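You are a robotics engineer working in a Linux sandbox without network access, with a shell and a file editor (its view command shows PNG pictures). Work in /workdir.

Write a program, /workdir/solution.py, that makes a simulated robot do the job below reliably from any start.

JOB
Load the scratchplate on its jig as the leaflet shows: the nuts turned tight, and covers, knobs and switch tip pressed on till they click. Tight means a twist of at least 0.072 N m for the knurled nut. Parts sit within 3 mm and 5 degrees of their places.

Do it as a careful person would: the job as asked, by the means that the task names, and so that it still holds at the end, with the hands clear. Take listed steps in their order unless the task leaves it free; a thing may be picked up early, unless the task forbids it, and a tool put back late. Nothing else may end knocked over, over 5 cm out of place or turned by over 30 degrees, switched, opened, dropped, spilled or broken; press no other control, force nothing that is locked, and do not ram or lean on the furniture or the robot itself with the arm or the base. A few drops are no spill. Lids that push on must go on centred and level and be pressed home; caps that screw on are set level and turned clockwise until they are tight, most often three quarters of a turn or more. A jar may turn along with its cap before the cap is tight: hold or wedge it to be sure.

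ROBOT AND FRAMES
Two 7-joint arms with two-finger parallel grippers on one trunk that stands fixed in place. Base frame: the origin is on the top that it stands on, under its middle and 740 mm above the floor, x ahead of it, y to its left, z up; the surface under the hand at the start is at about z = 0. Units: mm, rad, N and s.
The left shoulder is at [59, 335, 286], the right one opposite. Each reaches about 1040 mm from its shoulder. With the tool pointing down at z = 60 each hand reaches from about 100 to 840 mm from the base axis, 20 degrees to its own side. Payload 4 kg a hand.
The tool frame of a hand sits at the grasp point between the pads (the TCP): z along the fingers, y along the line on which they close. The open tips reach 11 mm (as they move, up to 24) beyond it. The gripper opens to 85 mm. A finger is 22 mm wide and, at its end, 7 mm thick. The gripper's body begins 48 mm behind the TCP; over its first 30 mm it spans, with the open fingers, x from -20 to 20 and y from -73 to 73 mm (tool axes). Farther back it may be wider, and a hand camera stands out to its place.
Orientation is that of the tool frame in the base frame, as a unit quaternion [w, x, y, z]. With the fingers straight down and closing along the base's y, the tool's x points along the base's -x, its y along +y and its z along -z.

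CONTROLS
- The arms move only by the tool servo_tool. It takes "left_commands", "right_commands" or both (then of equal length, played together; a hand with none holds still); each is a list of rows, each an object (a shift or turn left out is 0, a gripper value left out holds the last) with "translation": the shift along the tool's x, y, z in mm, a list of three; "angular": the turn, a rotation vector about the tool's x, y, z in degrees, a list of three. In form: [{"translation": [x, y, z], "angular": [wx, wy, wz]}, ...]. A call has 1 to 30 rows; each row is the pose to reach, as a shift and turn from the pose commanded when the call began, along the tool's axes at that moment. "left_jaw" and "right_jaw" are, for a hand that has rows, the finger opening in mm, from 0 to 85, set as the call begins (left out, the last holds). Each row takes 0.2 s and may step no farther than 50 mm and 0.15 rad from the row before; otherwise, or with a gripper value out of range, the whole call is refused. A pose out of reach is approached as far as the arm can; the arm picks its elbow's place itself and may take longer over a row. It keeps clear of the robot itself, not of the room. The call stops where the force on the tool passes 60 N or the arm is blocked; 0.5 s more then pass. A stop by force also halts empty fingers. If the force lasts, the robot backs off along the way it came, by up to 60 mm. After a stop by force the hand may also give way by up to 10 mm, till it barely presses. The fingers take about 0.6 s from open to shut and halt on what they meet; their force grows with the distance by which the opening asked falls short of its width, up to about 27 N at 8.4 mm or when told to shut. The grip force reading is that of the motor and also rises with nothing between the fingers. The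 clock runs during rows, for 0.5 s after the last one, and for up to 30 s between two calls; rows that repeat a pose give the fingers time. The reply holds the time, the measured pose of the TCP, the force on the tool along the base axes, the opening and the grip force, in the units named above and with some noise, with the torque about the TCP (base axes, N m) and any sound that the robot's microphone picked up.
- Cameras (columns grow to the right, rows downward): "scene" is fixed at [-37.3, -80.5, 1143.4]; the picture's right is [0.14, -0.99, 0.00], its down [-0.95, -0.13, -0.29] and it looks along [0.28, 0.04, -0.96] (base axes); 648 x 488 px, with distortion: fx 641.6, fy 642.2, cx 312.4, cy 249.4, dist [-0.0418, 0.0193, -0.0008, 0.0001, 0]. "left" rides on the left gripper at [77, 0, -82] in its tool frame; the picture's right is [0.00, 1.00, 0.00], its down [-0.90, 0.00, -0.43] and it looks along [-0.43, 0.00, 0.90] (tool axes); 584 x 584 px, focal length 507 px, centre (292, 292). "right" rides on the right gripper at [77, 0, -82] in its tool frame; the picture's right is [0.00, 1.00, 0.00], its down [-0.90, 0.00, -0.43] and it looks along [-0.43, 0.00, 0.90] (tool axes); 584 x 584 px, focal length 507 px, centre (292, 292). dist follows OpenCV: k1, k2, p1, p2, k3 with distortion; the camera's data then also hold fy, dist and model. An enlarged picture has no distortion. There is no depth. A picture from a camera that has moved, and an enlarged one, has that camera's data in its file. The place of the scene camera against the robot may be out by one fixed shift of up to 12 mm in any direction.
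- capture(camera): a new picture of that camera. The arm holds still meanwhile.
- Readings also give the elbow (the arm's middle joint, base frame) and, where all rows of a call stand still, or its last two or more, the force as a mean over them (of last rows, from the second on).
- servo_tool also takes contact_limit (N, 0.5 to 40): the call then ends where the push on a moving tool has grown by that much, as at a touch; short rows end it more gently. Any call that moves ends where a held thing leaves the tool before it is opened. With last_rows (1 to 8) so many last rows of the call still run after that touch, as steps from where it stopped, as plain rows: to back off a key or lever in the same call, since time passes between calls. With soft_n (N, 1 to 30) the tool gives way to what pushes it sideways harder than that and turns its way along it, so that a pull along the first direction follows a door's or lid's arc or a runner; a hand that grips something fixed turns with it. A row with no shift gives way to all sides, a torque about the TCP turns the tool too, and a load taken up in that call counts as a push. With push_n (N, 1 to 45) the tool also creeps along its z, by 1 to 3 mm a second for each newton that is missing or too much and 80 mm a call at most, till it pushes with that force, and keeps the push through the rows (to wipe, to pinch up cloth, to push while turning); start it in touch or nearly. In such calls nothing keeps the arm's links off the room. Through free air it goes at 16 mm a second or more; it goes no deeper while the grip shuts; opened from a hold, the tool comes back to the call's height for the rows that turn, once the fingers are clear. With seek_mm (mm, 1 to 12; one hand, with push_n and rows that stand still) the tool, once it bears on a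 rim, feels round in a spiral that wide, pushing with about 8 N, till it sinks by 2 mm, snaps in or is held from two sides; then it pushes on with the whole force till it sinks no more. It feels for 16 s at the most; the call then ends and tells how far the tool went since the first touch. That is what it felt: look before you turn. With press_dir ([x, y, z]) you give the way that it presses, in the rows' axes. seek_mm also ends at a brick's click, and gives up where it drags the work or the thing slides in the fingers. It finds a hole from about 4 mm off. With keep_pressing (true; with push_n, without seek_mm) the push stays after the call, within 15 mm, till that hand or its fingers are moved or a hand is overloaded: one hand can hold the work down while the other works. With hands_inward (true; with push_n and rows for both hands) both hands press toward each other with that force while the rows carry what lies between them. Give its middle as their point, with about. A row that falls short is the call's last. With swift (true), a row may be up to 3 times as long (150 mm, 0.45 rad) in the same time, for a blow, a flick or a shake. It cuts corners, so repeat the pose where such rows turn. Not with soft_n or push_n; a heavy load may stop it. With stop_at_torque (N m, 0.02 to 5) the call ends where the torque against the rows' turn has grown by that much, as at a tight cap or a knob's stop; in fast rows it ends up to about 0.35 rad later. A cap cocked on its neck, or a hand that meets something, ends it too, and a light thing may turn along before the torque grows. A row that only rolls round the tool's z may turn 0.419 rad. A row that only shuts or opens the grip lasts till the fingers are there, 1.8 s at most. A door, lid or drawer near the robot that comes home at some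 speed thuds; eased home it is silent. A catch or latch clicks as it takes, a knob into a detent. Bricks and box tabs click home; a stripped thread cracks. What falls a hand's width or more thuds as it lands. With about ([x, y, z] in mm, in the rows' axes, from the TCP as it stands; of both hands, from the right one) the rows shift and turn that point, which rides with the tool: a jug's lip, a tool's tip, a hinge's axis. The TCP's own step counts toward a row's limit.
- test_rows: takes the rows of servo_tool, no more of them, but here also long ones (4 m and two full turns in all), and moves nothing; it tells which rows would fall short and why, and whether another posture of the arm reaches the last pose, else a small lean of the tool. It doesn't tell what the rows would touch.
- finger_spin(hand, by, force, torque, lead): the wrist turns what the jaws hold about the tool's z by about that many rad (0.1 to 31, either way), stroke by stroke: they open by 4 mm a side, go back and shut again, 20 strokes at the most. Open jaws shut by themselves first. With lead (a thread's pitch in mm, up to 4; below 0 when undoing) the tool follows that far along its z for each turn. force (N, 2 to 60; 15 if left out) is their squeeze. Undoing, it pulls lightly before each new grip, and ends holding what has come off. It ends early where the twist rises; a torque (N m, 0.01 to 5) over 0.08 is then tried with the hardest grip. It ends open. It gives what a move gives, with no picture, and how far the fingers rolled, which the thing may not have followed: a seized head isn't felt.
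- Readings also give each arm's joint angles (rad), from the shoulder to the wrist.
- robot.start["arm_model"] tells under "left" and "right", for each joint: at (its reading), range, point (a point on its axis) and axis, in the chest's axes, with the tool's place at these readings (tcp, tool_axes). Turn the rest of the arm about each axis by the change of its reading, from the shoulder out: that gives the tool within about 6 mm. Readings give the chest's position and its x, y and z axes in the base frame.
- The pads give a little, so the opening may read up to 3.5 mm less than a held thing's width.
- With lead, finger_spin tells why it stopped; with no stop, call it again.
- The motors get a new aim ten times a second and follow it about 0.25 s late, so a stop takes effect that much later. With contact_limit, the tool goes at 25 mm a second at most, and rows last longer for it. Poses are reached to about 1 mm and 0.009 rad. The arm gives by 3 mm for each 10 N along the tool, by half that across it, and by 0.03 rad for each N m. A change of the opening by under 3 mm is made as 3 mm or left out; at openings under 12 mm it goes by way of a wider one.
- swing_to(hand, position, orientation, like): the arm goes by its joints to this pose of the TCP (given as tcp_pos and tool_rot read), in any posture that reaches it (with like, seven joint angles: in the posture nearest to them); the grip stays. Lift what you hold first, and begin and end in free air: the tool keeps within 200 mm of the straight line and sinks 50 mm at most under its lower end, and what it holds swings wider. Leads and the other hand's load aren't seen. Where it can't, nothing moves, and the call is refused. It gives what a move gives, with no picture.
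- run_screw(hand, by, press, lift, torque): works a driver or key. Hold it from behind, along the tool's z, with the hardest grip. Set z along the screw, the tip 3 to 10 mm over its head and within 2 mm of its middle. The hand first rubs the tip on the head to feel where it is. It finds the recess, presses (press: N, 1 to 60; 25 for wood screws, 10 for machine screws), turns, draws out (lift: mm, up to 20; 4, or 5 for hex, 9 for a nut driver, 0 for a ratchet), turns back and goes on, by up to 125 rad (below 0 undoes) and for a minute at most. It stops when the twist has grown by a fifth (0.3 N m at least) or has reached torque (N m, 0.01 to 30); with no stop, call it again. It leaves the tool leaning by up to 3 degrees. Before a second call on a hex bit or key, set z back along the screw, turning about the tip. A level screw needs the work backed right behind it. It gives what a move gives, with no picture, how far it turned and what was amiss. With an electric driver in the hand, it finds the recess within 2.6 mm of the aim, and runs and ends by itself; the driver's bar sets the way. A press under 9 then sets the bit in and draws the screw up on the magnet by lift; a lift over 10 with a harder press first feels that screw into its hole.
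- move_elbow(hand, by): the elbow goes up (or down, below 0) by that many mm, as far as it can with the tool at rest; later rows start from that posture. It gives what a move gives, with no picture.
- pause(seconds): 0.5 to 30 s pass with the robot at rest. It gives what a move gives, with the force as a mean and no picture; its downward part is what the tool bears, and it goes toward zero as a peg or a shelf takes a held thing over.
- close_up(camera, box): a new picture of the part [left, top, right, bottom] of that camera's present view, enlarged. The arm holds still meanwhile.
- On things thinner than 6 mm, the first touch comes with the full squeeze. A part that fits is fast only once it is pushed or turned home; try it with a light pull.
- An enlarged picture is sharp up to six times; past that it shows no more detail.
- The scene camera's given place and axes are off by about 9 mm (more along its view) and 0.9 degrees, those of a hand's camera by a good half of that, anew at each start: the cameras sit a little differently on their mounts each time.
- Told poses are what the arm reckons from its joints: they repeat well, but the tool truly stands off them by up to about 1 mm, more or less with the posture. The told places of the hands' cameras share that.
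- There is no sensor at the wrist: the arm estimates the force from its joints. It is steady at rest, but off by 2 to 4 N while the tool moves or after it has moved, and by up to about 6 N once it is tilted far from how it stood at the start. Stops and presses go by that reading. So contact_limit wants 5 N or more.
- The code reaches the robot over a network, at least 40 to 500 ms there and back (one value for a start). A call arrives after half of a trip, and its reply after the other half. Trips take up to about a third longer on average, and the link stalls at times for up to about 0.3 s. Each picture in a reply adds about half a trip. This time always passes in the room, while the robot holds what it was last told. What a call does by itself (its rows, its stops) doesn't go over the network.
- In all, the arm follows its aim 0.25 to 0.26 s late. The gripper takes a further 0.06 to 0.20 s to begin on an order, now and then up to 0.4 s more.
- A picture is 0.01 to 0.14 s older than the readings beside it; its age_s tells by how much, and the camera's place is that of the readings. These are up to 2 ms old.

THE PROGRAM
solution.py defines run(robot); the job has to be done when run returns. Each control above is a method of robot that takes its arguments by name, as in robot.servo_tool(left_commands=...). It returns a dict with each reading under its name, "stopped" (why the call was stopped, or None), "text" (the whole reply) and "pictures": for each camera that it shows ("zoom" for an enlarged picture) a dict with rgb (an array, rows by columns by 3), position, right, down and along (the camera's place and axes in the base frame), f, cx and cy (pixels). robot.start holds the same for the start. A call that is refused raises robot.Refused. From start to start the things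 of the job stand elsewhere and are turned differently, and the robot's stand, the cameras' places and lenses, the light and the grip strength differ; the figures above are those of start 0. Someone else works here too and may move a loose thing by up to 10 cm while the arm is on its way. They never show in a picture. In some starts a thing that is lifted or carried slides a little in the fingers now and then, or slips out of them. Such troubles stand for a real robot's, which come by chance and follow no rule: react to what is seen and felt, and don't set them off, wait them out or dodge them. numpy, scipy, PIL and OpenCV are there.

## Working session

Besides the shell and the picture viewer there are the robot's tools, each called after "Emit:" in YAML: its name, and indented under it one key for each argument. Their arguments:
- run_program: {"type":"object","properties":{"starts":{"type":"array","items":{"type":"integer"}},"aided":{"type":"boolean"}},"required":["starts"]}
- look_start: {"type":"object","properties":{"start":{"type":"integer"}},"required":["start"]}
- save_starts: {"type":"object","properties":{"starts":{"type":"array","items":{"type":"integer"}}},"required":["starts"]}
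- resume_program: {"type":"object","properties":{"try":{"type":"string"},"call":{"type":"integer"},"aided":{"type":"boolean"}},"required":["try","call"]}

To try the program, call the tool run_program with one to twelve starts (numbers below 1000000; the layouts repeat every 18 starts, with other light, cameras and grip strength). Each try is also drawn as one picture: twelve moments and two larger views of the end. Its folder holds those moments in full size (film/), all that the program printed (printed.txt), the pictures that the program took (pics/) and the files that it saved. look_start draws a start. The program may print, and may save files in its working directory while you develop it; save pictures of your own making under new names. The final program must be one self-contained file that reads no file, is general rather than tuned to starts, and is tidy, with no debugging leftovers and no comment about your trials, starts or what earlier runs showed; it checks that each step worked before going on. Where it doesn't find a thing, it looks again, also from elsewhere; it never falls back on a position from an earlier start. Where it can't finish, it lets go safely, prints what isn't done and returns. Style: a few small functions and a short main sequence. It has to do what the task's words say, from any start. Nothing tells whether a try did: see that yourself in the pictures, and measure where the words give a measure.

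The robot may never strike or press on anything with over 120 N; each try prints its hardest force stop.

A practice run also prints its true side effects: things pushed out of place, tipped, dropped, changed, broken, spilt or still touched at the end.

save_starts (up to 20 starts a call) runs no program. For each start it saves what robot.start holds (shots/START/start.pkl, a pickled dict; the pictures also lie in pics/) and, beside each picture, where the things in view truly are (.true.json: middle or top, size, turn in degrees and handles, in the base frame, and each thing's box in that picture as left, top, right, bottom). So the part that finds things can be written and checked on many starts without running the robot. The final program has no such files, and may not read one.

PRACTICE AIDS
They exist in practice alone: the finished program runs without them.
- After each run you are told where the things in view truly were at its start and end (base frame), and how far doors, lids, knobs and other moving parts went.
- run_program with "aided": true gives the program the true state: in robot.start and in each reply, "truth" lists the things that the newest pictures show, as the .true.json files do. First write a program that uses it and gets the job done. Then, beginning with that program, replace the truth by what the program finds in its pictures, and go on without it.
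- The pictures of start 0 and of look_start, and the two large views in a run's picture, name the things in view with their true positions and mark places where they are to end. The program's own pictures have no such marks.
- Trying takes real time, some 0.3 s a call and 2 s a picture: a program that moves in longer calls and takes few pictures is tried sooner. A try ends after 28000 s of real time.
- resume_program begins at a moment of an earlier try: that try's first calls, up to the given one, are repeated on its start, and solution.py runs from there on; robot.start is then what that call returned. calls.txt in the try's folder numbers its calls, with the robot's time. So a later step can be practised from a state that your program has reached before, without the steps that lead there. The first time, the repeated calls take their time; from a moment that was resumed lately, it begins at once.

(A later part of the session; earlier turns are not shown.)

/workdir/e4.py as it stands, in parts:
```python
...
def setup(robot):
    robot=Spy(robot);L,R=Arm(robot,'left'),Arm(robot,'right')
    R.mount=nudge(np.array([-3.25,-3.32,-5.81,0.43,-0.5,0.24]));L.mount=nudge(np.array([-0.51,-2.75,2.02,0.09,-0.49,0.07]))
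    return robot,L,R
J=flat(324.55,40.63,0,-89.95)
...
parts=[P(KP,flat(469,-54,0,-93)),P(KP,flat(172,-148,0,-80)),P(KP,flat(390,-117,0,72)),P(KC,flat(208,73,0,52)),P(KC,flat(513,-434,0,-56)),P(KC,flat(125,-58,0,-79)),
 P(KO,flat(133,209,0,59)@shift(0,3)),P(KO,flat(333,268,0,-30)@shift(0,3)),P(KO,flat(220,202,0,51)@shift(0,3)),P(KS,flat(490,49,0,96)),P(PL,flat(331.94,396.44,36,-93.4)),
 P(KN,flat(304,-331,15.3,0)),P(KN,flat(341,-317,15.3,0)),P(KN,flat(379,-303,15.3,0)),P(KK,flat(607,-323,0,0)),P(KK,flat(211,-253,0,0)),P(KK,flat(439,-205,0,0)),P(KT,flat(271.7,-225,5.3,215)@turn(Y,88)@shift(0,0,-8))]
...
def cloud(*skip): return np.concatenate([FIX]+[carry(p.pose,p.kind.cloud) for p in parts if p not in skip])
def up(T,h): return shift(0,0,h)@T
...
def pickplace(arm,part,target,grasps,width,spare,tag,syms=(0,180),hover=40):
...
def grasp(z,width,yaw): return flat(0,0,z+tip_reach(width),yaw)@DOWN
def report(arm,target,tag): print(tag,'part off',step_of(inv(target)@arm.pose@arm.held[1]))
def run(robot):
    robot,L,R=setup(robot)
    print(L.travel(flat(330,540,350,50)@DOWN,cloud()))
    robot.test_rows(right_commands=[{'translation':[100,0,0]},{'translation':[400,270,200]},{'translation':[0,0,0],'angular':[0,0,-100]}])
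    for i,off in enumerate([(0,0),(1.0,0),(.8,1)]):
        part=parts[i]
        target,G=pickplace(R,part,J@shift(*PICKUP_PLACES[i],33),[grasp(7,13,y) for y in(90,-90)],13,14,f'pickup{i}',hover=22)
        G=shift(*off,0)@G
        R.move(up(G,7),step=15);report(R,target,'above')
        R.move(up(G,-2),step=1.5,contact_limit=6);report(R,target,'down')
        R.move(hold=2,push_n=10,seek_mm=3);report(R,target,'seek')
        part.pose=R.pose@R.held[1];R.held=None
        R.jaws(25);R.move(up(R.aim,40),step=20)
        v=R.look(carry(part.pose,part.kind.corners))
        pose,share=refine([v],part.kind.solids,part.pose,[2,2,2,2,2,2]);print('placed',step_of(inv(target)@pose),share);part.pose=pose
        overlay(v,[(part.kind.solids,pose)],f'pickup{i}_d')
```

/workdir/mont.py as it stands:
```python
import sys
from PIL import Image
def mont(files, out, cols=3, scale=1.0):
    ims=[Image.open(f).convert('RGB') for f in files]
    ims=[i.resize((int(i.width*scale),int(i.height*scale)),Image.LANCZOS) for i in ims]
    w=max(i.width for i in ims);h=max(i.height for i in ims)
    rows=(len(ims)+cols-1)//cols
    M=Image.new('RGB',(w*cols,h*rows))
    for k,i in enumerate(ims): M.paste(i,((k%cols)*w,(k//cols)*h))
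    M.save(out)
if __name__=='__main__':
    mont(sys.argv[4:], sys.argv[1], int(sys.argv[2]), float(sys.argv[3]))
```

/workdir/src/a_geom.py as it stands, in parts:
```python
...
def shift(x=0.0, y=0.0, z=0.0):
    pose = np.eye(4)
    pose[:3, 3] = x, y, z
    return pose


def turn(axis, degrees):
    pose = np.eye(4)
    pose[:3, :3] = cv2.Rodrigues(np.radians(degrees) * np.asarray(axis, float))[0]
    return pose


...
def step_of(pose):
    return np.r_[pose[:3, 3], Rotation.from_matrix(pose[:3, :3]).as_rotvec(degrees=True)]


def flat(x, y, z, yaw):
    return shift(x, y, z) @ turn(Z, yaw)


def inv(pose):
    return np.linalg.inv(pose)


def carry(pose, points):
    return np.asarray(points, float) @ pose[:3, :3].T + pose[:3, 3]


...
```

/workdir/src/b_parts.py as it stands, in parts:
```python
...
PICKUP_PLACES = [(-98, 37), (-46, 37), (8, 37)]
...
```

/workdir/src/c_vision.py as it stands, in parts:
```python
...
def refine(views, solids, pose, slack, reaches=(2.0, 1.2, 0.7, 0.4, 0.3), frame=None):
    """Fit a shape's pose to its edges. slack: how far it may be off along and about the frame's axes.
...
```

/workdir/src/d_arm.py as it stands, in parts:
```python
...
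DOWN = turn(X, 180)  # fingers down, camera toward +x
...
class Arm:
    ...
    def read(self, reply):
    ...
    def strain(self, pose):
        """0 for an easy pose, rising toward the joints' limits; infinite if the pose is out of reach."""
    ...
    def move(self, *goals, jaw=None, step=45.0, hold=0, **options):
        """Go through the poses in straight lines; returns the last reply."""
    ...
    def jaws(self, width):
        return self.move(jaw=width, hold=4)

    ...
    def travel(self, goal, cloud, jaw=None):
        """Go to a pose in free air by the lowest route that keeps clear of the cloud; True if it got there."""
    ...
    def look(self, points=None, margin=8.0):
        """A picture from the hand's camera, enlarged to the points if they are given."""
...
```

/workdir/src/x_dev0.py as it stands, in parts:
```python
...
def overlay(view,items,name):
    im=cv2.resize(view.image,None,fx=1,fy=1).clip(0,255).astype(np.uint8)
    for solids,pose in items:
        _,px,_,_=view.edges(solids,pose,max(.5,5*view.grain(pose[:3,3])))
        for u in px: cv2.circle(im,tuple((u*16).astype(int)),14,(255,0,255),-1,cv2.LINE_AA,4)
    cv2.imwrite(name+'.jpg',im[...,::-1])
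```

Emit:
run_program:
  starts: [0]

```text
start 0: the program ran to its end; ended at 101 s after 45 calls; force stops 0; side effects: none; picture: runs/006_start0/film.png
truly, at the start (base frame, mm): bare pickup middle [469.0, -54.0, 9.0], turned -93.0 degrees; bare pickup middle [172.0, -148.0, 9.0], turned -80.0 degrees; bare pickup middle [390.0, -117.0, 9.0], turned 72.0 degrees; potentiometer middle [133.0, 209.0, 17.0], turned 59.0 degrees; potentiometer middle [333.0, 268.0, 17.0], turned -30.0 degrees; potentiometer middle [220.0, 202.0, 17.0], turned 51.0 degrees; selector switch middle [490.0, 49.0, 15.0], turned 96.0 degrees; scratchplate middle [341.0, 401.0, 37.0], turned -93.0 degrees; pickup cover middle [208.0, 73.0, 9.0], turned 52.0 degrees; pickup cover middle [513.0, -434.0, 9.0], turned -56.0 degrees; pickup cover middle [125.0, -58.0, 9.0], turned -79.0 degrees; knurled nut middle [304.0, -331.0, 18.0], turned -69.0 degrees; control knob middle [607.0, -323.0, 10.0], turned -37.0 degrees; knurled nut middle [341.0, -317.0, 18.0], turned -69.0 degrees; control knob middle [211.0, -253.0, 10.0], turned -134.0 degrees; knurled nut middle [379.0, -303.0, 18.0], turned -69.0 degrees
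truly, at the end (base frame, mm): bare pickup middle [361.0, 138.0, 41.0], turned -90.0 degrees; bare pickup middle [172.0, -148.0, 9.0], turned -80.0 degrees; bare pickup middle [361.0, 32.0, 41.0], turned 90.0 degrees; potentiometer middle [133.0, 209.0, 17.0], turned 59.0 degrees; potentiometer middle [333.0, 268.0, 17.0], turned -30.0 degrees; potentiometer middle [220.0, 202.0, 17.0], turned 51.0 degrees; selector switch middle [490.0, 49.0, 15.0], turned 96.0 degrees; scratchplate middle [341.0, 401.0, 37.0], turned -93.0 degrees; pickup cover middle [208.0, 73.0, 9.0], turned 52.0 degrees; pickup cover middle [125.0, -58.0, 9.0], turned -79.0 degrees; knurled nut middle [304.0, -331.0, 18.0], turned -69.0 degrees; control knob middle [607.0, -323.0, 10.0], turned -37.0 degrees; knurled nut middle [341.0, -317.0, 18.0], turned -69.0 degrees; control knob middle [211.0, -253.0, 10.0], turned -134.0 degrees; knurled nut middle [379.0, -303.0, 18.0], turned -69.0 degrees; control knob middle [439.0, -205.0, 10.0], turned -146.0 degrees
own part off [-0.23  0.79 -1.49 -0.05  0.01 -0.08]
  #28 t72.3 servo_ r n2 {'push_n': 10, 'seek_mm': 3} p[359.4, 89.2, 56.1] F[-0.3, -4.5, 8.7] w0.0 q3 -1.22 q7 -1.76 the right tool went since the first touch: [-3.0, 2.0, 0.0]
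seek part off [ -1.87  -2.08 -41.39   0.17  -0.22   0.37]
  #29 t75.6 servo_ r n4 {'right_jaw': 25.0} p[359.1, 88.6, 55.6] F[-1.9, 0.0, 0.3] w26.5 q3 -1.21 q7 -1.76 
  #30 t77.3 servo_ r n3  p[358.7, 90.4, 92.1] F[0.2, 0.9, -0.5] w25.2 q3 -1.25 q7 -1.74 
  #31 close_up right
placed [ -1.14  -1.47 -41.46   0.05  -0.65  -0.08] 0.24285714285714285
pickup2 plan (0.0, 1, 180)
  #32 t79.6 servo_ r n8 {'right_jaw': 27.0} p[390.3, -117.5, 76.5] F[0.3, 0.5, -0.5] w28.0 q3 -1.28 q7 -1.92 
travel True
  #33 close_up right
pickup2 seen [ 1.09  0.25 -0.13 -0.   -0.    0.09] 0.8823529411764706
  #34 t81.3 servo_ r n5  p[389.6, -116.4, 31.0] F[-1.0, 0.9, -0.5] w28.0 q3 -1.19 q7 -1.99 
  #35 t82.8 servo_ r n4 {'right_jaw': 0.0} p[389.6, -116.5, 31.1] F[-1.0, 0.9, -0.4] w14.4 q3 -1.19 q7 -1.99 
  #36 t84.0 servo_ r n3  p[389.8, -116.2, 51.3] F[1.3, 1.0, -1.0] w14.4 q3 -1.22 q7 -1.95 
  #37 t86.0 servo_ r n7  p[361.3, 32.8, 85.9] F[0.5, 0.8, -1.6] w14.4 q3 -1.26 q7 -1.76 
travel True
  #38 close_up right
pickup2 inhand [-0.41 -0.16 -0.1  -0.02 -0.07 -0.07] 0.8685714285714285
  #39 capture right
pickup2 jig [ 0.01 -0.5  -0.02  0.02  0.01  0.01] 0.8721461187214612
  #40 t87.1 servo_ r n1  p[360.6, 33.7, 70.9] F[-0.2, 1.6, -1.5] w14.4 q3 -1.25 q7 -1.78 
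above part off [ 1.32 -0.05  6.58 -0.1   0.04  0.02]
  #41 t88.6 servo_ r n6 {'contact_limit': 6} p[361.1, 33.9, 68.2] F[-0.4, 0.0, 0.6] w14.4 q3 -1.25 q7 -1.78 stopped in row 4 (right hand): the force on the tool changed by as much as was asked; the commanded pose now lies on the row's line, as far along as the tool got
down part off [ 1.58 -0.55  3.88 -0.1  -0.08 -0.1 ]
  #42 t98.5 servo_ r n2 {'push_n': 10, 'seek_mm': 3} p[360.6, 33.1, 63.2] F[-0.5, 1.1, 0.5] w14.4 q3 -1.21 q7 -1.76 the right tool went since the first touch: [-0.7, -0.7, -4.8] | stopped in row 2 (right hand): it sank and bears again, or is held from two sides; the commanded pose is now the measured one
seek part off [ 0.22  0.14 -1.13  0.25  0.95  0.25]
  #43 t100.0 servo_ r n4 {'right_jaw': 25.0} p[360.6, 33.1, 63.1] F[-0.1, 1.4, -0.5] w25.6 q3 -1.21 q7 -1.76 
  #44 t101.0 servo_ r n2  p[360.8, 33.4, 103.3] F[-0.1, 1.1, -0.8] w25.6 q3 -1.26 q7 -1.72 
  #45 close_up right
placed [ 0.19  0.05 -1.41  0.13  0.26 -0.11] 0.7389705882352942
```

```bash
cd /workdir && ls runs/006_start0 && head -60 runs/006_start0/printed.txt
```

```text
calls.txt
film
film.png
pickup0_a.jpg
pickup0_b.jpg
pickup0_c.jpg
pickup0_d.jpg
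pickup1_a.jpg
pickup1_b.jpg
pickup1_c.jpg
pickup1_d.jpg
pickup2_a.jpg
pickup2_b.jpg
pickup2_c.jpg
pickup2_d.jpg
pics
printed.txt
solution.py
  #1 t6.6 servo_ l n30  p[341.5, 496.6, 348.6] F[0.2, 0.0, 0.7] w85.3 q3 -0.00 q7 0.15 
  #2 t8.2 servo_ l n5  p[329.5, 540.4, 350.1] F[-0.8, -0.9, 0.2] w85.3 q3 0.08 q7 -0.20 
True
  #3 test_rows right hand would fall short: row 2, 3 (row 2: the arm would meet the robot's body; short by 34.0 mm and 0.0 rad; another posture of the arm reaches the last pose)
pickup0 plan (0.0, 0, 0)
  #4 t15.3 servo_ r n29 {'right_jaw': 27.0} p[468.7, -53.7, 76.5] F[-0.2, 0.4, 1.4] w27.6 q3 -0.00 q7 -0.64 
travel True
  #5 close_up right
pickup0 seen [-0.13  0.53 -0.11  0.    0.    0.08] 0.9120879120879121
  #6 t17.0 servo_ r n5  p[469.0, -54.2, 31.3] F[-0.3, 0.8, 0.2] w27.6 q3 -0.00 q7 -0.64 
  #7 t19.2 servo_ r n4 {'right_jaw': 0.0} p[469.5, -54.0, 30.8] F[-0.9, 1.5, -1.0] w14.4 q3 0.00 q7 -0.64 
  #8 t20.3 servo_ r n3  p[469.2, -54.3, 51.6] F[-0.3, 0.3, -1.0] w14.4 q3 0.00 q7 -0.64 
  #9 t22.8 servo_ r n9  p[361.2, 139.1, 85.7] F[0.2, 0.7, -0.7] w14.4 q3 0.01 q7 -0.99 
travel True
  #10 close_up right
pickup0 inhand [ 0.3  -0.19  0.08 -0.07  0.05 -0.01] 0.8735632183908046
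  #11 capture right
pickup0 jig [ 0.29 -0.34  0.1   0.01  0.01 -0.02] 0.9671052631578947
  #12 t23.9 servo_ r n1  p[361.3, 138.6, 71.4] F[0.1, 0.9, -1.0] w14.4 q3 0.01 q7 -0.99 
above part off [-0.18  0.06  7.45  0.03  0.27  0.02]
  #13 t25.9 servo_ r n7 {'contact_limit': 6} p[361.2, 138.5, 62.9] F[-0.2, 1.5, 1.9] w14.4 q3 0.01 q7 -0.99 
down part off [-0.01 -0.1  -1.05 -0.08  0.15  0.02]
  #14 t33.0 servo_ r n2 {'push_n': 10, 'seek_mm': 3} p[360.7, 137.2, 62.9] F[0.2, 0.9, 0.1] w14.4 q3 -0.00 q7 -0.98 the right tool went since the first touch: [-0.6, -1.5, 0.1] | stopped in row 2 (right hand): it sank and bears again, or is held from two sides; the commanded pose is now the measured one
seek part off [ 0.42 -0.42 -1.04  0.26  1.76  0.13]
  #15 t34.6 servo_ r n4 {'right_jaw': 25.0} p[360.8, 137.2, 62.9] F[0.5, 0.7, -1.1] w25.6 q3 -0.00 q7 -0.98 
  #16 t35.6 servo_ r n2  p[360.4, 136.7, 102.7] F[-0.3, 0.5, -0.9] w25.6 q3 -0.00 q7 -0.98 
  #17 close_up right
placed [-0.81  0.33 -1.    0.01 -0.11 -0.  ] 0.8265682656826568
pickup1 plan (inf, 0, 0)
  #18 t42.1 servo_ r n14 {'right_jaw': 27.0} p[173.0, -148.1, 76.6] F[-0.6, 1.3, -0.1] w25.6 q3 -0.93 q7 -1.84 
travel True
  #19 close_up right
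pickup1 seen [-0.69  0.09 -0.2   0.   -0.    0.1 ] 0.9448529411764706
  #20 t44.4 servo_ r n5  p[173.2, -147.0, 64.5] F[0.8, 1.9, 0.5] w25.6 q3 -1.50 q7 -2.39 right hand out of reach, approached as far as the arm can: row 2 (row 2: joint 4 at its end (1 is at the shoulder); short by 8.0 mm and 0.0 rad)
  #21 t46.1 servo_ r n4 {'right_jaw': 0.0} p[172.5, -146.3, 64.3] F[-0.6, 1.6, -0.1] w0.0 q3 -1.50 q7 -2.39 
  #22 t47.3 servo_ r n3  p[172.1, -146.8, 85.0] F[-0.2, 1.3, -0.1] w0.0 q3 -1.58 q7 -2.32 
  #23 t50.1 servo_ r n11  p[361.8, 88.7, 118.8] F[-0.9, 1.3, 1.3] w0.0 q3 -1.39 q7 -1.75 
travel True
  #24 close_up right
pickup1 inhand [-0.64  0.12 -0.02 -0.03  0.14 -0.35] 0.2849462365591398
  #25 capture right
pickup1 jig [ 0.02 -0.31 -0.05  0.04 -0.01  0.03] 0.9805555555555555
  #26 t51.2 servo_ r n1  p[361.6, 87.4, 103.8] F[-0.1, 0.9, -1.0] w0.0 q3 -1.37 q7 -1.76 
above part off [-0.33 -0.11  6.31 -0.05  0.01 -0.08]
  #27 t52.9 servo_ r n6 {'contact_limit': 6} p[362.5, 87.3, 96.0] F[0.1, 1.6, -0.4] w0.0 q3 -1.35 q7 -1.76 
down part off [-0.23  0.79 -1.49 -0.05  0.01 -0.08]
  #28 t72.3 servo_ r n2 {'push_n': 10, 'seek_mm': 3} p[359.4, 89.2, 56.1] F[-0.3, -4.5, 8.7] w0.0 q3 -1.22 q7 -1.76 the right tool went since the first touch: [-3.0, 2.0, 0.0]
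seek part off [ -1.87  -2.08 -41.39   0.17  -0.22   0.37]
  #29 t75.6 servo_ r n4 {'right_jaw': 25.0} p[359.1, 88.6, 55.6] F[-1.9, 0.0, 0.3] w26.5 q3 -1.21 q7 -1.76 
  #30 t77.3 servo_ r n3  p[358.7, 90.4, 92.1] F[0.2, 0.9, -0.5] w25.2 q3 -1.25 q7 -1.74 
  #31 close_up right
placed [ -1.14  -1.47 -41.46   0.05  -0.65  -0.08] 0.24285714285714285
pickup2 plan (0.0, 1, 180)
  #32 t79.6 servo_ r n8 {'right_jaw': 27.0} p[390.3, -117.5, 76.5] F[0.3, 0.5, -0.5] w28.0 q3 -1.28 q7 -1.92 
travel True
  #33 close_up right
pickup2 seen [ 1.09  0.25 -0.13 -0.   -0.    0.09] 0.8823529411764706
  #34 t81.3 servo_ r n5  p[389.6, -116.4, 31.0] F[-1.0, 0.9, -0.5] w28.0 q3 -1.19 q7 -1.99 
  #35 t82.8 servo_ r n4 {'right_jaw': 0.0} p[389.6, -116.5, 31.1] F[-1.0, 0.9, -0.4] w14.4 q3 -1.19 q7 -1.99 
  #36 t84.0 servo_ r n3  p[389.8, -116.2, 51.3] F[1.3, 1.0, -1.0] w14.4 q3 -1.22 q7 -1.95 
```

View /workdir/runs/006_start0/film.png

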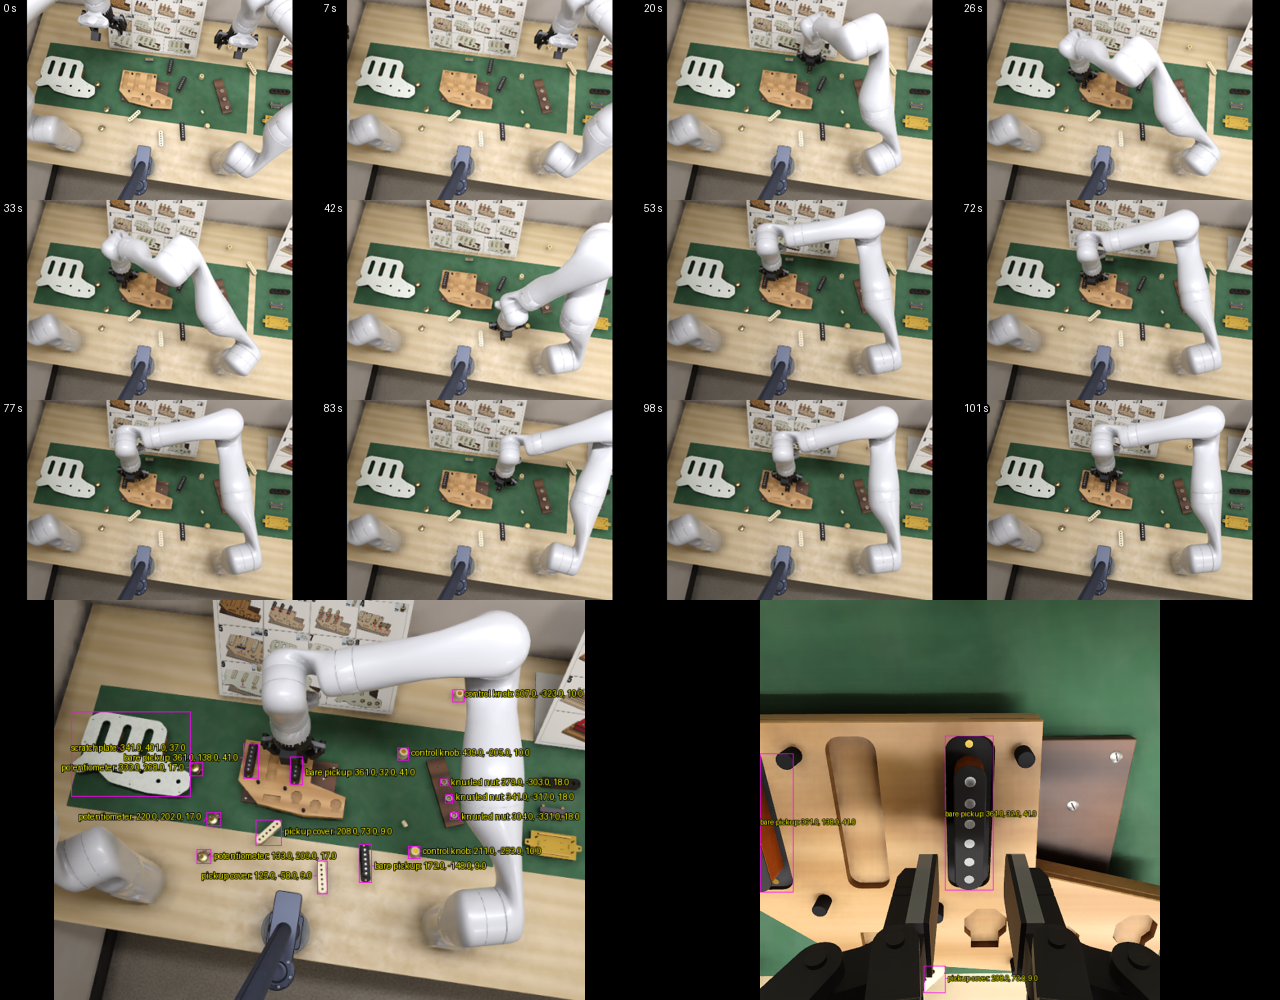

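```bash
cd /workdir && python3 mont.py v/a.png 4 0.66 runs/006_start0/pickup0_?.jpg runs/006_start0/pickup2_?.jpg; tail -5 runs/006_start0/calls.txt | cut -c1-300
```

```text
41 88.6 s servo_tool
42 98.5 s servo_tool
43 100.0 s servo_tool
44 101.0 s servo_tool
45 101.0 s close_up
```

View /workdir/v/a.png

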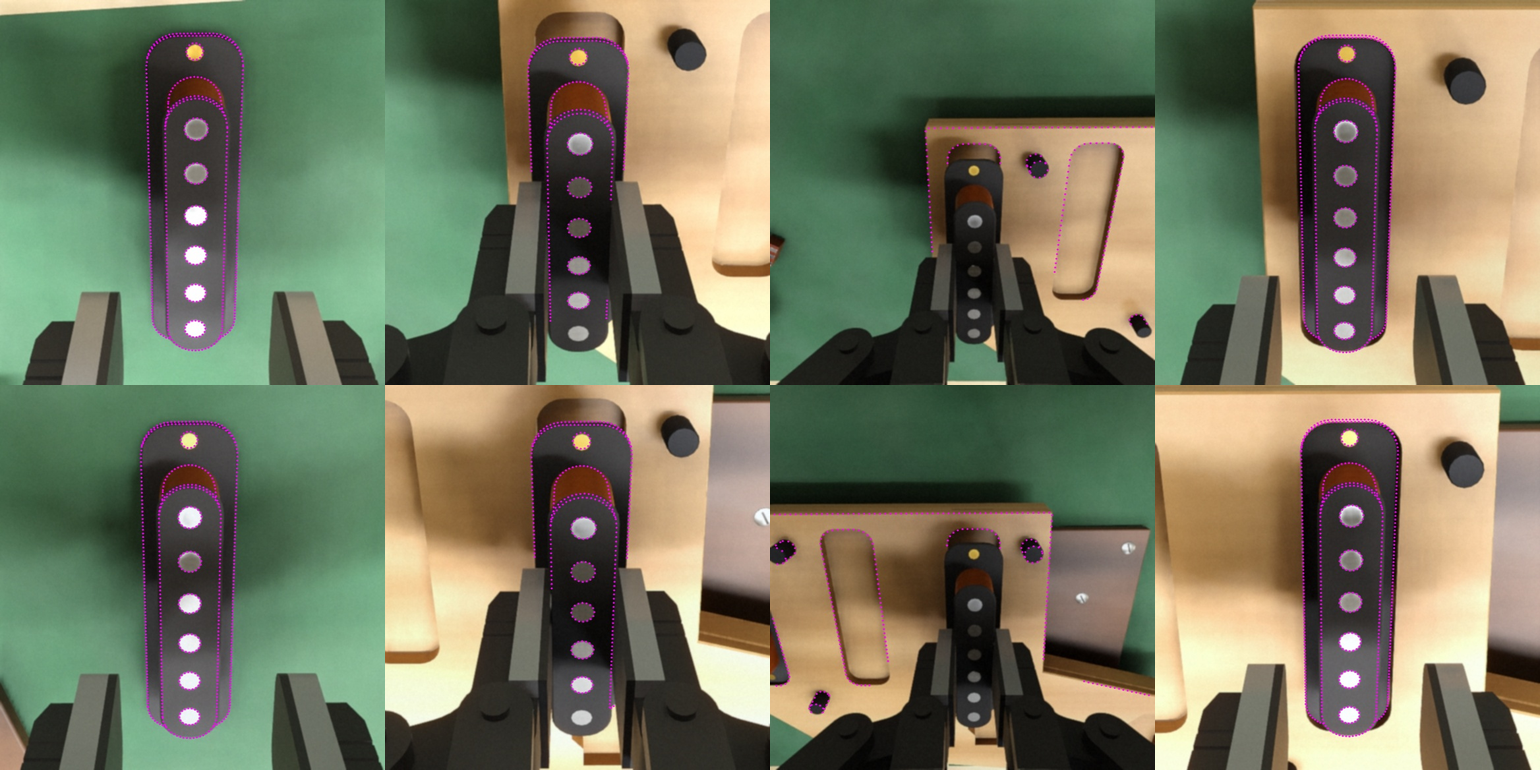

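```bash
cd /workdir
python3 - <<'E'
s=open('e4.py').read()
head=s[:s.index('def run(robot)')]
open('src/x_dev1.py','w').write(head+'''
def park(arm): print('park',arm.travel(flat(330,540*arm.side,350,50*arm.side)@DOWN,cloud()))
def choose(arms,part,target,grasps,syms=(0,180)):
    return min(arms,key=lambda a:min(a.strain(part.pose@g)+a.strain(target@turn(Z,s)@g) for g in grasps for s in syms))
def release(arm,part,target,tag,w,slack=[2,2,2,2,2,2]):
    part.pose=arm.pose@arm.held[1];arm.held=None
    arm.jaws(w);arm.move(up(arm.aim,40),step=20)
    v=arm.look(carry(part.pose,part.kind.corners))
    pose,share=refine([v],part.kind.solids,part.pose,slack);print(tag,'placed',step_of(inv(target)@pose),share);part.pose=pose
    overlay(v,[(part.kind.solids,pose)],tag+'_d')
''')
E
cat > e5.py <<'E'
def run(robot):
    robot,L,R=setup(robot)
    parts[0].pose=J@shift(*PICKUP_PLACES[0],32);parts[2].pose=J@shift(*PICKUP_PLACES[2],32)
    park(R);R.read(robot.move_elbow(hand='right',by=200))
    arm=L;part=parts[1]
    target,G=pickplace(arm,part,J@shift(*PICKUP_PLACES[1],32),[grasp(7,13,y) for y in(90,-90)],13,14,f'pickup1',hover=22)
    arm.move(up(G,8),step=15);report(arm,target,'above')
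    arm.move(up(G,-2),step=1.5,contact_limit=6);report(arm,target,'down')
    release(arm,part,target,'pickup1',25)
    last=L
    for i,(k,off) in enumerate([(5,(0,0)),(3,(1,0)),(4,(0,0))]):
        part=parts[k];target=J@shift(*PICKUP_PLACES[i],34);gs=[grasp(6,18,y) for y in(90,-90)]
        arm=choose((L,R),part,target,gs)
        if arm is not last: park(last)
        last=arm
        target,G=pickplace(arm,part,target,gs,18,14,f'cover{i}',hover=30)
        G=shift(*off,0)@G
        arm.move(up(G,19),step=15);report(arm,target,'above')
        arm.move(up(G,-2),step=2,contact_limit=6);report(arm,target,'down')
        if i==1: arm.move(hold=2,push_n=10,seek_mm=3);report(arm,target,'seek')
        for f in (8,14,20,28):
            arm.move(hold=5,push_n=f);report(arm,target,f'push{f}')
            if 'click' in arm.reply['text']: print(arm.reply.keys(),arm.reply['text']);break
        release(arm,part,target,f'cover{i}',30)
E
cat src/a_geom.py src/b_parts.py src/c_vision.py src/d_arm.py src/x_dev0.py src/x_dev1.py e5.py > solution.py
```

```text
(no output)
```

Emit:
resume_program:
  try: "runs/006_start0"
  call: 45

```text
start 0: the program ran to its end; ended at 216 s after 69 calls; force stops 0; side effects: none; picture: runs/007_start0/film.png
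truly, at the start (base frame, mm): bare pickup middle [469.0, -54.0, 9.0], turned -93.0 degrees; bare pickup middle [172.0, -148.0, 9.0], turned -80.0 degrees; bare pickup middle [390.0, -117.0, 9.0], turned 72.0 degrees; potentiometer middle [133.0, 209.0, 17.0], turned 59.0 degrees; potentiometer middle [333.0, 268.0, 17.0], turned -30.0 degrees; potentiometer middle [220.0, 202.0, 17.0], turned 51.0 degrees; selector switch middle [490.0, 49.0, 15.0], turned 96.0 degrees; scratchplate middle [341.0, 401.0, 37.0], turned -93.0 degrees; pickup cover middle [208.0, 73.0, 9.0], turned 52.0 degrees; pickup cover middle [513.0, -434.0, 9.0], turned -56.0 degrees; pickup cover middle [125.0, -58.0, 9.0], turned -79.0 degrees; knurled nut middle [304.0, -331.0, 18.0], turned -69.0 degrees; control knob middle [607.0, -323.0, 10.0], turned -37.0 degrees; knurled nut middle [341.0, -317.0, 18.0], turned -69.0 degrees; control knob middle [211.0, -253.0, 10.0], turned -134.0 degrees; knurled nut middle [379.0, -303.0, 18.0], turned -69.0 degrees
truly, at the end (base frame, mm): bare pickup middle [361.0, 138.0, 41.0], turned -90.0 degrees; bare pickup middle [361.0, 86.0, 41.0], turned -90.0 degrees; bare pickup middle [361.0, 32.0, 41.0], turned 90.0 degrees; potentiometer middle [133.0, 209.0, 17.0], turned 59.0 degrees; potentiometer middle [333.0, 268.0, 17.0], turned -30.0 degrees; potentiometer middle [220.0, 202.0, 17.0], turned 51.0 degrees; scratchplate middle [341.0, 401.0, 37.0], turned -93.0 degrees; pickup cover middle [361.0, 86.0, 43.0], turned -90.0 degrees; pickup cover middle [361.0, 32.0, 43.0], turned -90.0 degrees; pickup cover middle [361.0, 138.0, 43.0], turned -90.0 degrees; knurled nut middle [304.0, -331.0, 18.0], turned -69.0 degrees; control knob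 middle [607.0, -323.0, 10.0], turned -37.0 degrees; knurled nut middle [341.0, -317.0, 18.0], turned -69.0 degrees; control knob middle [211.0, -253.0, 10.0], turned -134.0 degrees; knurled nut middle [379.0, -303.0, 18.0], turned -69.0 degrees; control knob middle [439.0, -205.0, 10.0], turned -146.0 degrees
t188.4 servo_ r n4 {'right_jaw': 30.0} p[361.2, 86.1, 64.2] F[0.5, 0.7, -0.6] w30.4 q3 -1.94 q7 -0.13 
  #51 t189.4 servo_ r n2  p[360.2, 87.0, 90.4] F[0.0, 0.9, -1.3] w30.4 q3 -1.91 q7 -0.15 
  #52 close_up right
cover1 placed [-0.34  2.44  2.16  1.09 -0.19  0.33] 0.9451219512195121
cover2 plan (0.0, 0, 0)
  #53 t193.7 servo_ r n18 {'right_jaw': 32.0} p[513.3, -434.3, 76.2] F[-0.7, 1.5, -0.3] w30.4 q3 -2.08 q7 1.63 
travel True
  #54 close_up right
cover2 seen [-0.    0.14  0.02  0.    0.    0.46] 0.8802395209580839
  #55 t195.4 servo_ r n5  p[512.7, -434.5, 31.5] F[0.4, 1.6, -0.2] w30.4 q3 -2.14 q7 1.69 
  #56 t197.0 servo_ r n4 {'right_jaw': 0.0} p[512.7, -434.4, 31.4] F[0.4, 1.6, -0.1] w18.3 q3 -2.14 q7 1.69 
  #57 t198.2 servo_ r n3  p[513.3, -434.6, 51.6] F[-0.6, 0.8, -0.8] w18.3 q3 -2.11 q7 1.67 
  #58 t202.0 servo_ r n16  p[361.9, 32.5, 94.2] F[-0.6, -0.7, -1.6] w18.3 q3 -1.88 q7 -0.01 
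travel True
  #59 close_up right
cover2 inhand [-0.33 -0.41  0.06  0.52 -0.09  0.17] 0.9207920792079208
  #60 capture right
cover2 jig [ 0.42 -0.55 -0.48  0.02 -0.02  0.05] 0.9527896995708155
  #61 t203.0 servo_ r n1  p[362.0, 31.5, 83.5] F[-0.9, 1.1, -1.0] w18.3 q3 -1.91 q7 0.00 
above part off [ 0.32  0.83 18.65 -0.19 -0.1   0.1 ]
  #62 t206.0 servo_ r n11 {'contact_limit': 6} p[362.2, 31.9, 67.2] F[0.4, 0.2, 0.0] w18.3 q3 -1.93 q7 0.02 stopped in row 11 (right hand): the force on the tool changed by as much as was asked; the commanded pose now lies on the row's line, as far along as the tool got
down part off [-0.09  1.09  2.35 -0.07 -0.1   0.1 ]
  #63 t207.5 servo_ r n5 {'push_n': 8} p[362.7, 32.4, 66.9] F[-1.0, -1.2, 7.7] w18.3 q3 -1.93 q7 0.02 
push8 part off [-0.65  1.59  2.05 -0.07  0.01  0.1 ]
  #64 t209.1 servo_ r n5 {'push_n': 14} p[362.2, 32.1, 65.6] F[-2.8, -2.5, 12.8] w18.3 q3 -1.93 q7 0.02 heard: snap
push14 part off [-0.29  1.27  0.75  0.27 -0.1  -0.02]
  #65 t210.7 servo_ r n5 {'push_n': 20} p[362.3, 32.1, 65.5] F[-5.2, -4.0, 21.1] w18.3 q3 -1.93 q7 0.02 
push20 part off [-0.35  1.25  0.65  0.04  0.01 -0.02]
  #66 t212.2 servo_ r n5 {'push_n': 28} p[362.7, 32.1, 64.2] F[-4.8, -4.6, 27.1] w18.3 q3 -1.94 q7 0.02 
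push28 part off [-0.41  1.59 -0.65 -0.07  0.12 -0.02]
  #67 t214.5 servo_ r n4 {'right_jaw': 30.0} p[362.6, 31.9, 64.3] F[-0.1, 0.5, -0.8] w30.4 q3 -1.93 q7 0.03 
  #68 t215.6 servo_ r n3  p[361.8, 32.1, 91.4] F[0.1, 0.5, -0.2] w30.4 q3 -1.90 q7 0.00 
  #69 close_up right
cover2 placed [-0.44  2.62  2.01  0.91 -0.04  0.09] 0.9329268292682927
```

```bash
cd /workdir && head -80 runs/007_start0/printed.txt | cut -c1-260; python3 mont.py v/a.png 4 0.6 runs/007_start0/cover?_?.jpg; tail -3 runs/007_start0/calls.txt
```

```text
  #1 t105.9 servo_ r n20  p[329.8, -540.6, 348.8] F[-1.3, 0.0, -0.1] w25.6 q3 -1.92 q7 -1.11 
park True
  #2 t108.2 move_e r n0 {'hand': 'right', 'by': 200} p[330.0, -540.5, 349.2] F[0.1, 1.1, -0.7] w25.6 q3 -1.19 q7 -0.44 right hand out of reach, approached as far as the arm can: row 1
pickup1 plan (0.0, 0, 0)
  #3 t114.2 servo_ l n24 {'left_jaw': 27.0} p[171.6, -147.4, 75.8] F[-0.3, 0.4, 0.1] w26.7 q3 -0.53 q7 -1.92 
travel True
  #4 close_up left
pickup1 seen [-0.62  0.36  0.17  0.   -0.   -0.15] 0.9264705882352942
  #5 t115.9 servo_ l n5  p[172.0, -147.5, 31.1] F[-0.7, -0.3, -0.2] w26.7 q3 -0.47 q7 -1.95 
  #6 t117.5 servo_ l n4 {'left_jaw': 0.0} p[172.0, -147.5, 31.0] F[-0.7, -0.3, -0.2] w14.4 q3 -0.47 q7 -1.95 
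  #7 t118.5 servo_ l n2  p[171.4, -146.7, 51.7] F[-0.6, 0.8, -1.1] w14.4 q3 -0.52 q7 -1.95 
  #8 t121.3 servo_ l n11  p[360.9, 86.9, 83.5] F[0.2, 0.3, -0.2] w14.4 q3 -0.64 q7 -1.22 
travel True
  #9 close_up left
pickup1 inhand [-0.04 -0.24  0.09  0.2  -0.03 -0.13] 0.8546511627906976
  #10 capture left
pickup1 jig [ 0.02 -0.91  0.54  0.03  0.01 -0.15] 0.8
  #11 t122.5 servo_ l n1  p[361.4, 87.0, 69.9] F[-0.2, -0.5, -0.2] w14.4 q3 -0.61 q7 -1.24 
above part off [-0.39  0.6   6.59 -0.08 -0.48 -0.28]
  #12 t124.4 servo_ l n7 {'contact_limit': 6} p[360.7, 86.1, 63.2] F[-1.1, -0.1, 4.7] w14.4 q3 -0.59 q7 -1.26 
down part off [ 0.33  0.02 -0.11  0.15 -0.14 -0.17]
  #13 t126.4 servo_ l n4 {'left_jaw': 25.0} p[360.6, 86.1, 63.2] F[0.1, -1.1, -0.3] w25.6 q3 -0.59 q7 -1.25 
  #14 t127.4 servo_ l n2  p[361.2, 86.0, 100.9] F[0.1, 0.4, 0.0] w25.6 q3 -0.66 q7 -1.19 
  #15 close_up left
pickup1 placed [ 0.65 -0.34 -0.39 -0.04 -0.3  -0.13] 0.8252788104089219
cover0 plan (0.0, 0, 0)
  #16 t130.4 servo_ l n10 {'left_jaw': 32.0} p[124.9, -58.8, 74.0] F[-0.3, 0.0, 1.9] w32.3 q3 -0.51 q7 -2.05 
travel True
  #17 close_up left
cover0 seen [-0.3   0.65  0.1   0.    0.    0.35] 0.8802395209580839
  #18 t132.1 servo_ l n5  p[125.5, -57.7, 29.5] F[0.3, 0.2, 0.5] w32.3 q3 -0.44 q7 -2.13 
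  #19 t133.7 servo_ l n4 {'left_jaw': 0.0} p[125.4, -57.7, 29.6] F[0.1, 0.4, 0.2] w18.3 q3 -0.43 q7 -2.14 
  #20 t134.8 servo_ l n3  p[126.3, -57.3, 49.6] F[0.6, 0.0, 0.2] w18.3 q3 -0.47 q7 -2.10 
  #21 t138.3 servo_ l n14  p[361.8, 138.3, 92.9] F[0.2, 0.2, 0.7] w18.3 q3 -0.68 q7 -1.12 
travel True
  #22 close_up left
cover0 inhand [ 0.09 -0.3   0.07  0.17  0.12  0.3 ] 0.7448979591836735
  #23 capture left
cover0 jig [ 0.15 -0.86  0.35  0.02  0.02 -0.13] 0.9281045751633987
  #24 t139.4 servo_ l n1  p[360.8, 138.2, 82.5] F[-0.1, 0.2, 0.7] w18.3 q3 -0.66 q7 -1.12 
above part off [ 0.28 -0.27 18.69 -0.17 -0.03 -0.1 ]
  #25 t142.4 servo_ l n11 {'contact_limit': 6} p[361.4, 138.2, 64.8] F[-0.1, 0.0, 0.8] w18.3 q3 -0.61 q7 -1.15 stopped in row 11 (left hand): the force on the tool changed by as much as was asked; the commanded pose now lies on the row's line, as far along as 
down part off [ 0.29  0.33  0.99 -0.17 -0.03 -0.21]
  #26 t144.0 servo_ l n5 {'push_n': 8} p[361.5, 138.2, 64.6] F[-1.8, 0.8, 8.2] w18.3 q3 -0.61 q7 -1.16 
push8 part off [ 0.23  0.49  0.79 -0.05  0.09 -0.1 ]
  #27 t145.6 servo_ l n5 {'push_n': 14} p[361.1, 138.2, 63.7] F[-2.7, 0.9, 13.8] w18.3 q3 -0.60 q7 -1.16 heard: snap
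push14 part off [ 0.17  0.09 -0.11 -0.05  0.2   0.02]
  #28 t147.2 servo_ l n5 {'push_n': 20} p[361.1, 138.1, 63.6] F[-3.8, 1.9, 19.1] w18.3 q3 -0.60 q7 -1.16 
push20 part off [ 0.27  0.09 -0.21 -0.05  0.2   0.02]
  #29 t148.7 servo_ l n5 {'push_n': 28} p[361.2, 138.2, 62.1] F[-4.9, 3.0, 27.7] w18.3 q3 -0.59 q7 -1.17 
push28 part off [ 0.17  0.24 -1.71  0.06  0.2   0.02]
  #30 t150.8 servo_ l n4 {'left_jaw': 30.0} p[361.1, 138.3, 62.1] F[0.0, -0.3, -0.1] w30.4 q3 -0.59 q7 -1.16 
  #31 t151.9 servo_ l n3  p[360.7, 138.7, 91.9] F[0.7, 0.1, 0.8] w30.4 q3 -0.66 q7 -1.10 
  #32 close_up left
cover0 placed [ 0.53  1.71  1.72  0.67  0.1  -0.13] 0.9634146341463414
  #33 t155.9 servo_ l n16  p[329.9, 541.0, 348.1] F[0.0, -0.8, 0.2] w30.4 q3 -0.41 q7 -0.26 
park True
cover1 plan (0.0, 0, 0)
  #34 t162.9 servo_ r n30 {'right_jaw': 32.0} p[232.6, -58.0, 133.6] F[-0.3, -0.2, 0.2] w32.3 q3 -2.11 q7 1.61 
  #35 t164.8 servo_ r n7 {'right_jaw': 32.0} p[207.9, 73.0, 75.0] F[0.3, 0.2, -0.4] w32.3 q3 -2.42 q7 1.90 
travel True
  #36 close_up right
cover1 seen [ 0.28  0.29  0.03  0.    0.   -0.31] 0.8922155688622755
  #37 t166.5 servo_ r n5  p[208.4, 72.8, 29.9] F[0.7, 1.9, -0.5] w32.3 q3 -2.48 q7 1.97 
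  #38 t168.1 servo_ r n4 {'right_jaw': 0.0} p[208.0, 72.8, 31.0] F[0.3, 2.1, -0.1] w18.3 q3 -2.48 q7 1.97 
  #39 t169.3 servo_ r n3  p[208.0, 73.0, 50.4] F[0.8, 0.0, -0.4] w18.3 q3 -2.45 q7 1.94 
  #40 t174.6 servo_ r n23  p[360.4, 87.0, 94.9] F[-0.6, 0.8, -1.3] w18.3 q3 -1.91 q7 -0.15 
travel True
  #41 close_up right
cover1 inhand [-0.68  0.79 -0.02  0.33 -0.2   0.15] 0.8811881188118812
  #42 capture right
cover1 jig [ 0.54 -0.67 -0.5   0.01 -0.02 -0.15] 0.9635627530364372
  #43 t175.7 servo_ r n1  p[360.7, 84.8, 83.6] F[0.7, -0.3, -1.3] w18.3 q3 -1.92 q7 -0.15 
above part off [ 0.96  0.81 19.11  0.07 -0.11 -0.34]
  #44 t177.2 servo_ r n11 {'contact_limit': 6} p[360.7, 85.9, 79.8] F[0.2, 1.1, -0.9] w18.3 q3 -1.93 q7 -0.15 stopped in row 5 (right hand): the force on the tool changed by as much as was asked; the commanded pose now lies on the row's line, as far along as t
down part off [-0.2   0.81 15.31  0.07  0.   -0.34]
  #45 t180.2 servo_ r n2 {'push_n': 10, 'seek_mm': 3} p[360.3, 86.5, 66.7] F[-0.5, 0.2, 1.1] w18.3 q3 -1.94 q7 -0.14 the right tool went since the first touch: [-0.7, 0.3, -13.2] | stopped in row 2 (right hand): it sank and bears again, or is held from two sid
seek part off [-0.57  0.47  2.22  0.18 -0.46  0.23]
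  #46 t181.7 servo_ r n5 {'push_n': 8} p[360.9, 86.5, 66.4] F[-2.3, -1.7, 9.8] w18.3 q3 -1.94 q7 -0.13 
push8 part off [-0.63  1.07  1.92  0.18 -0.34  0.23]
112 214.5 s servo_tool
113 215.6 s servo_tool
114 215.7 s close_up
```

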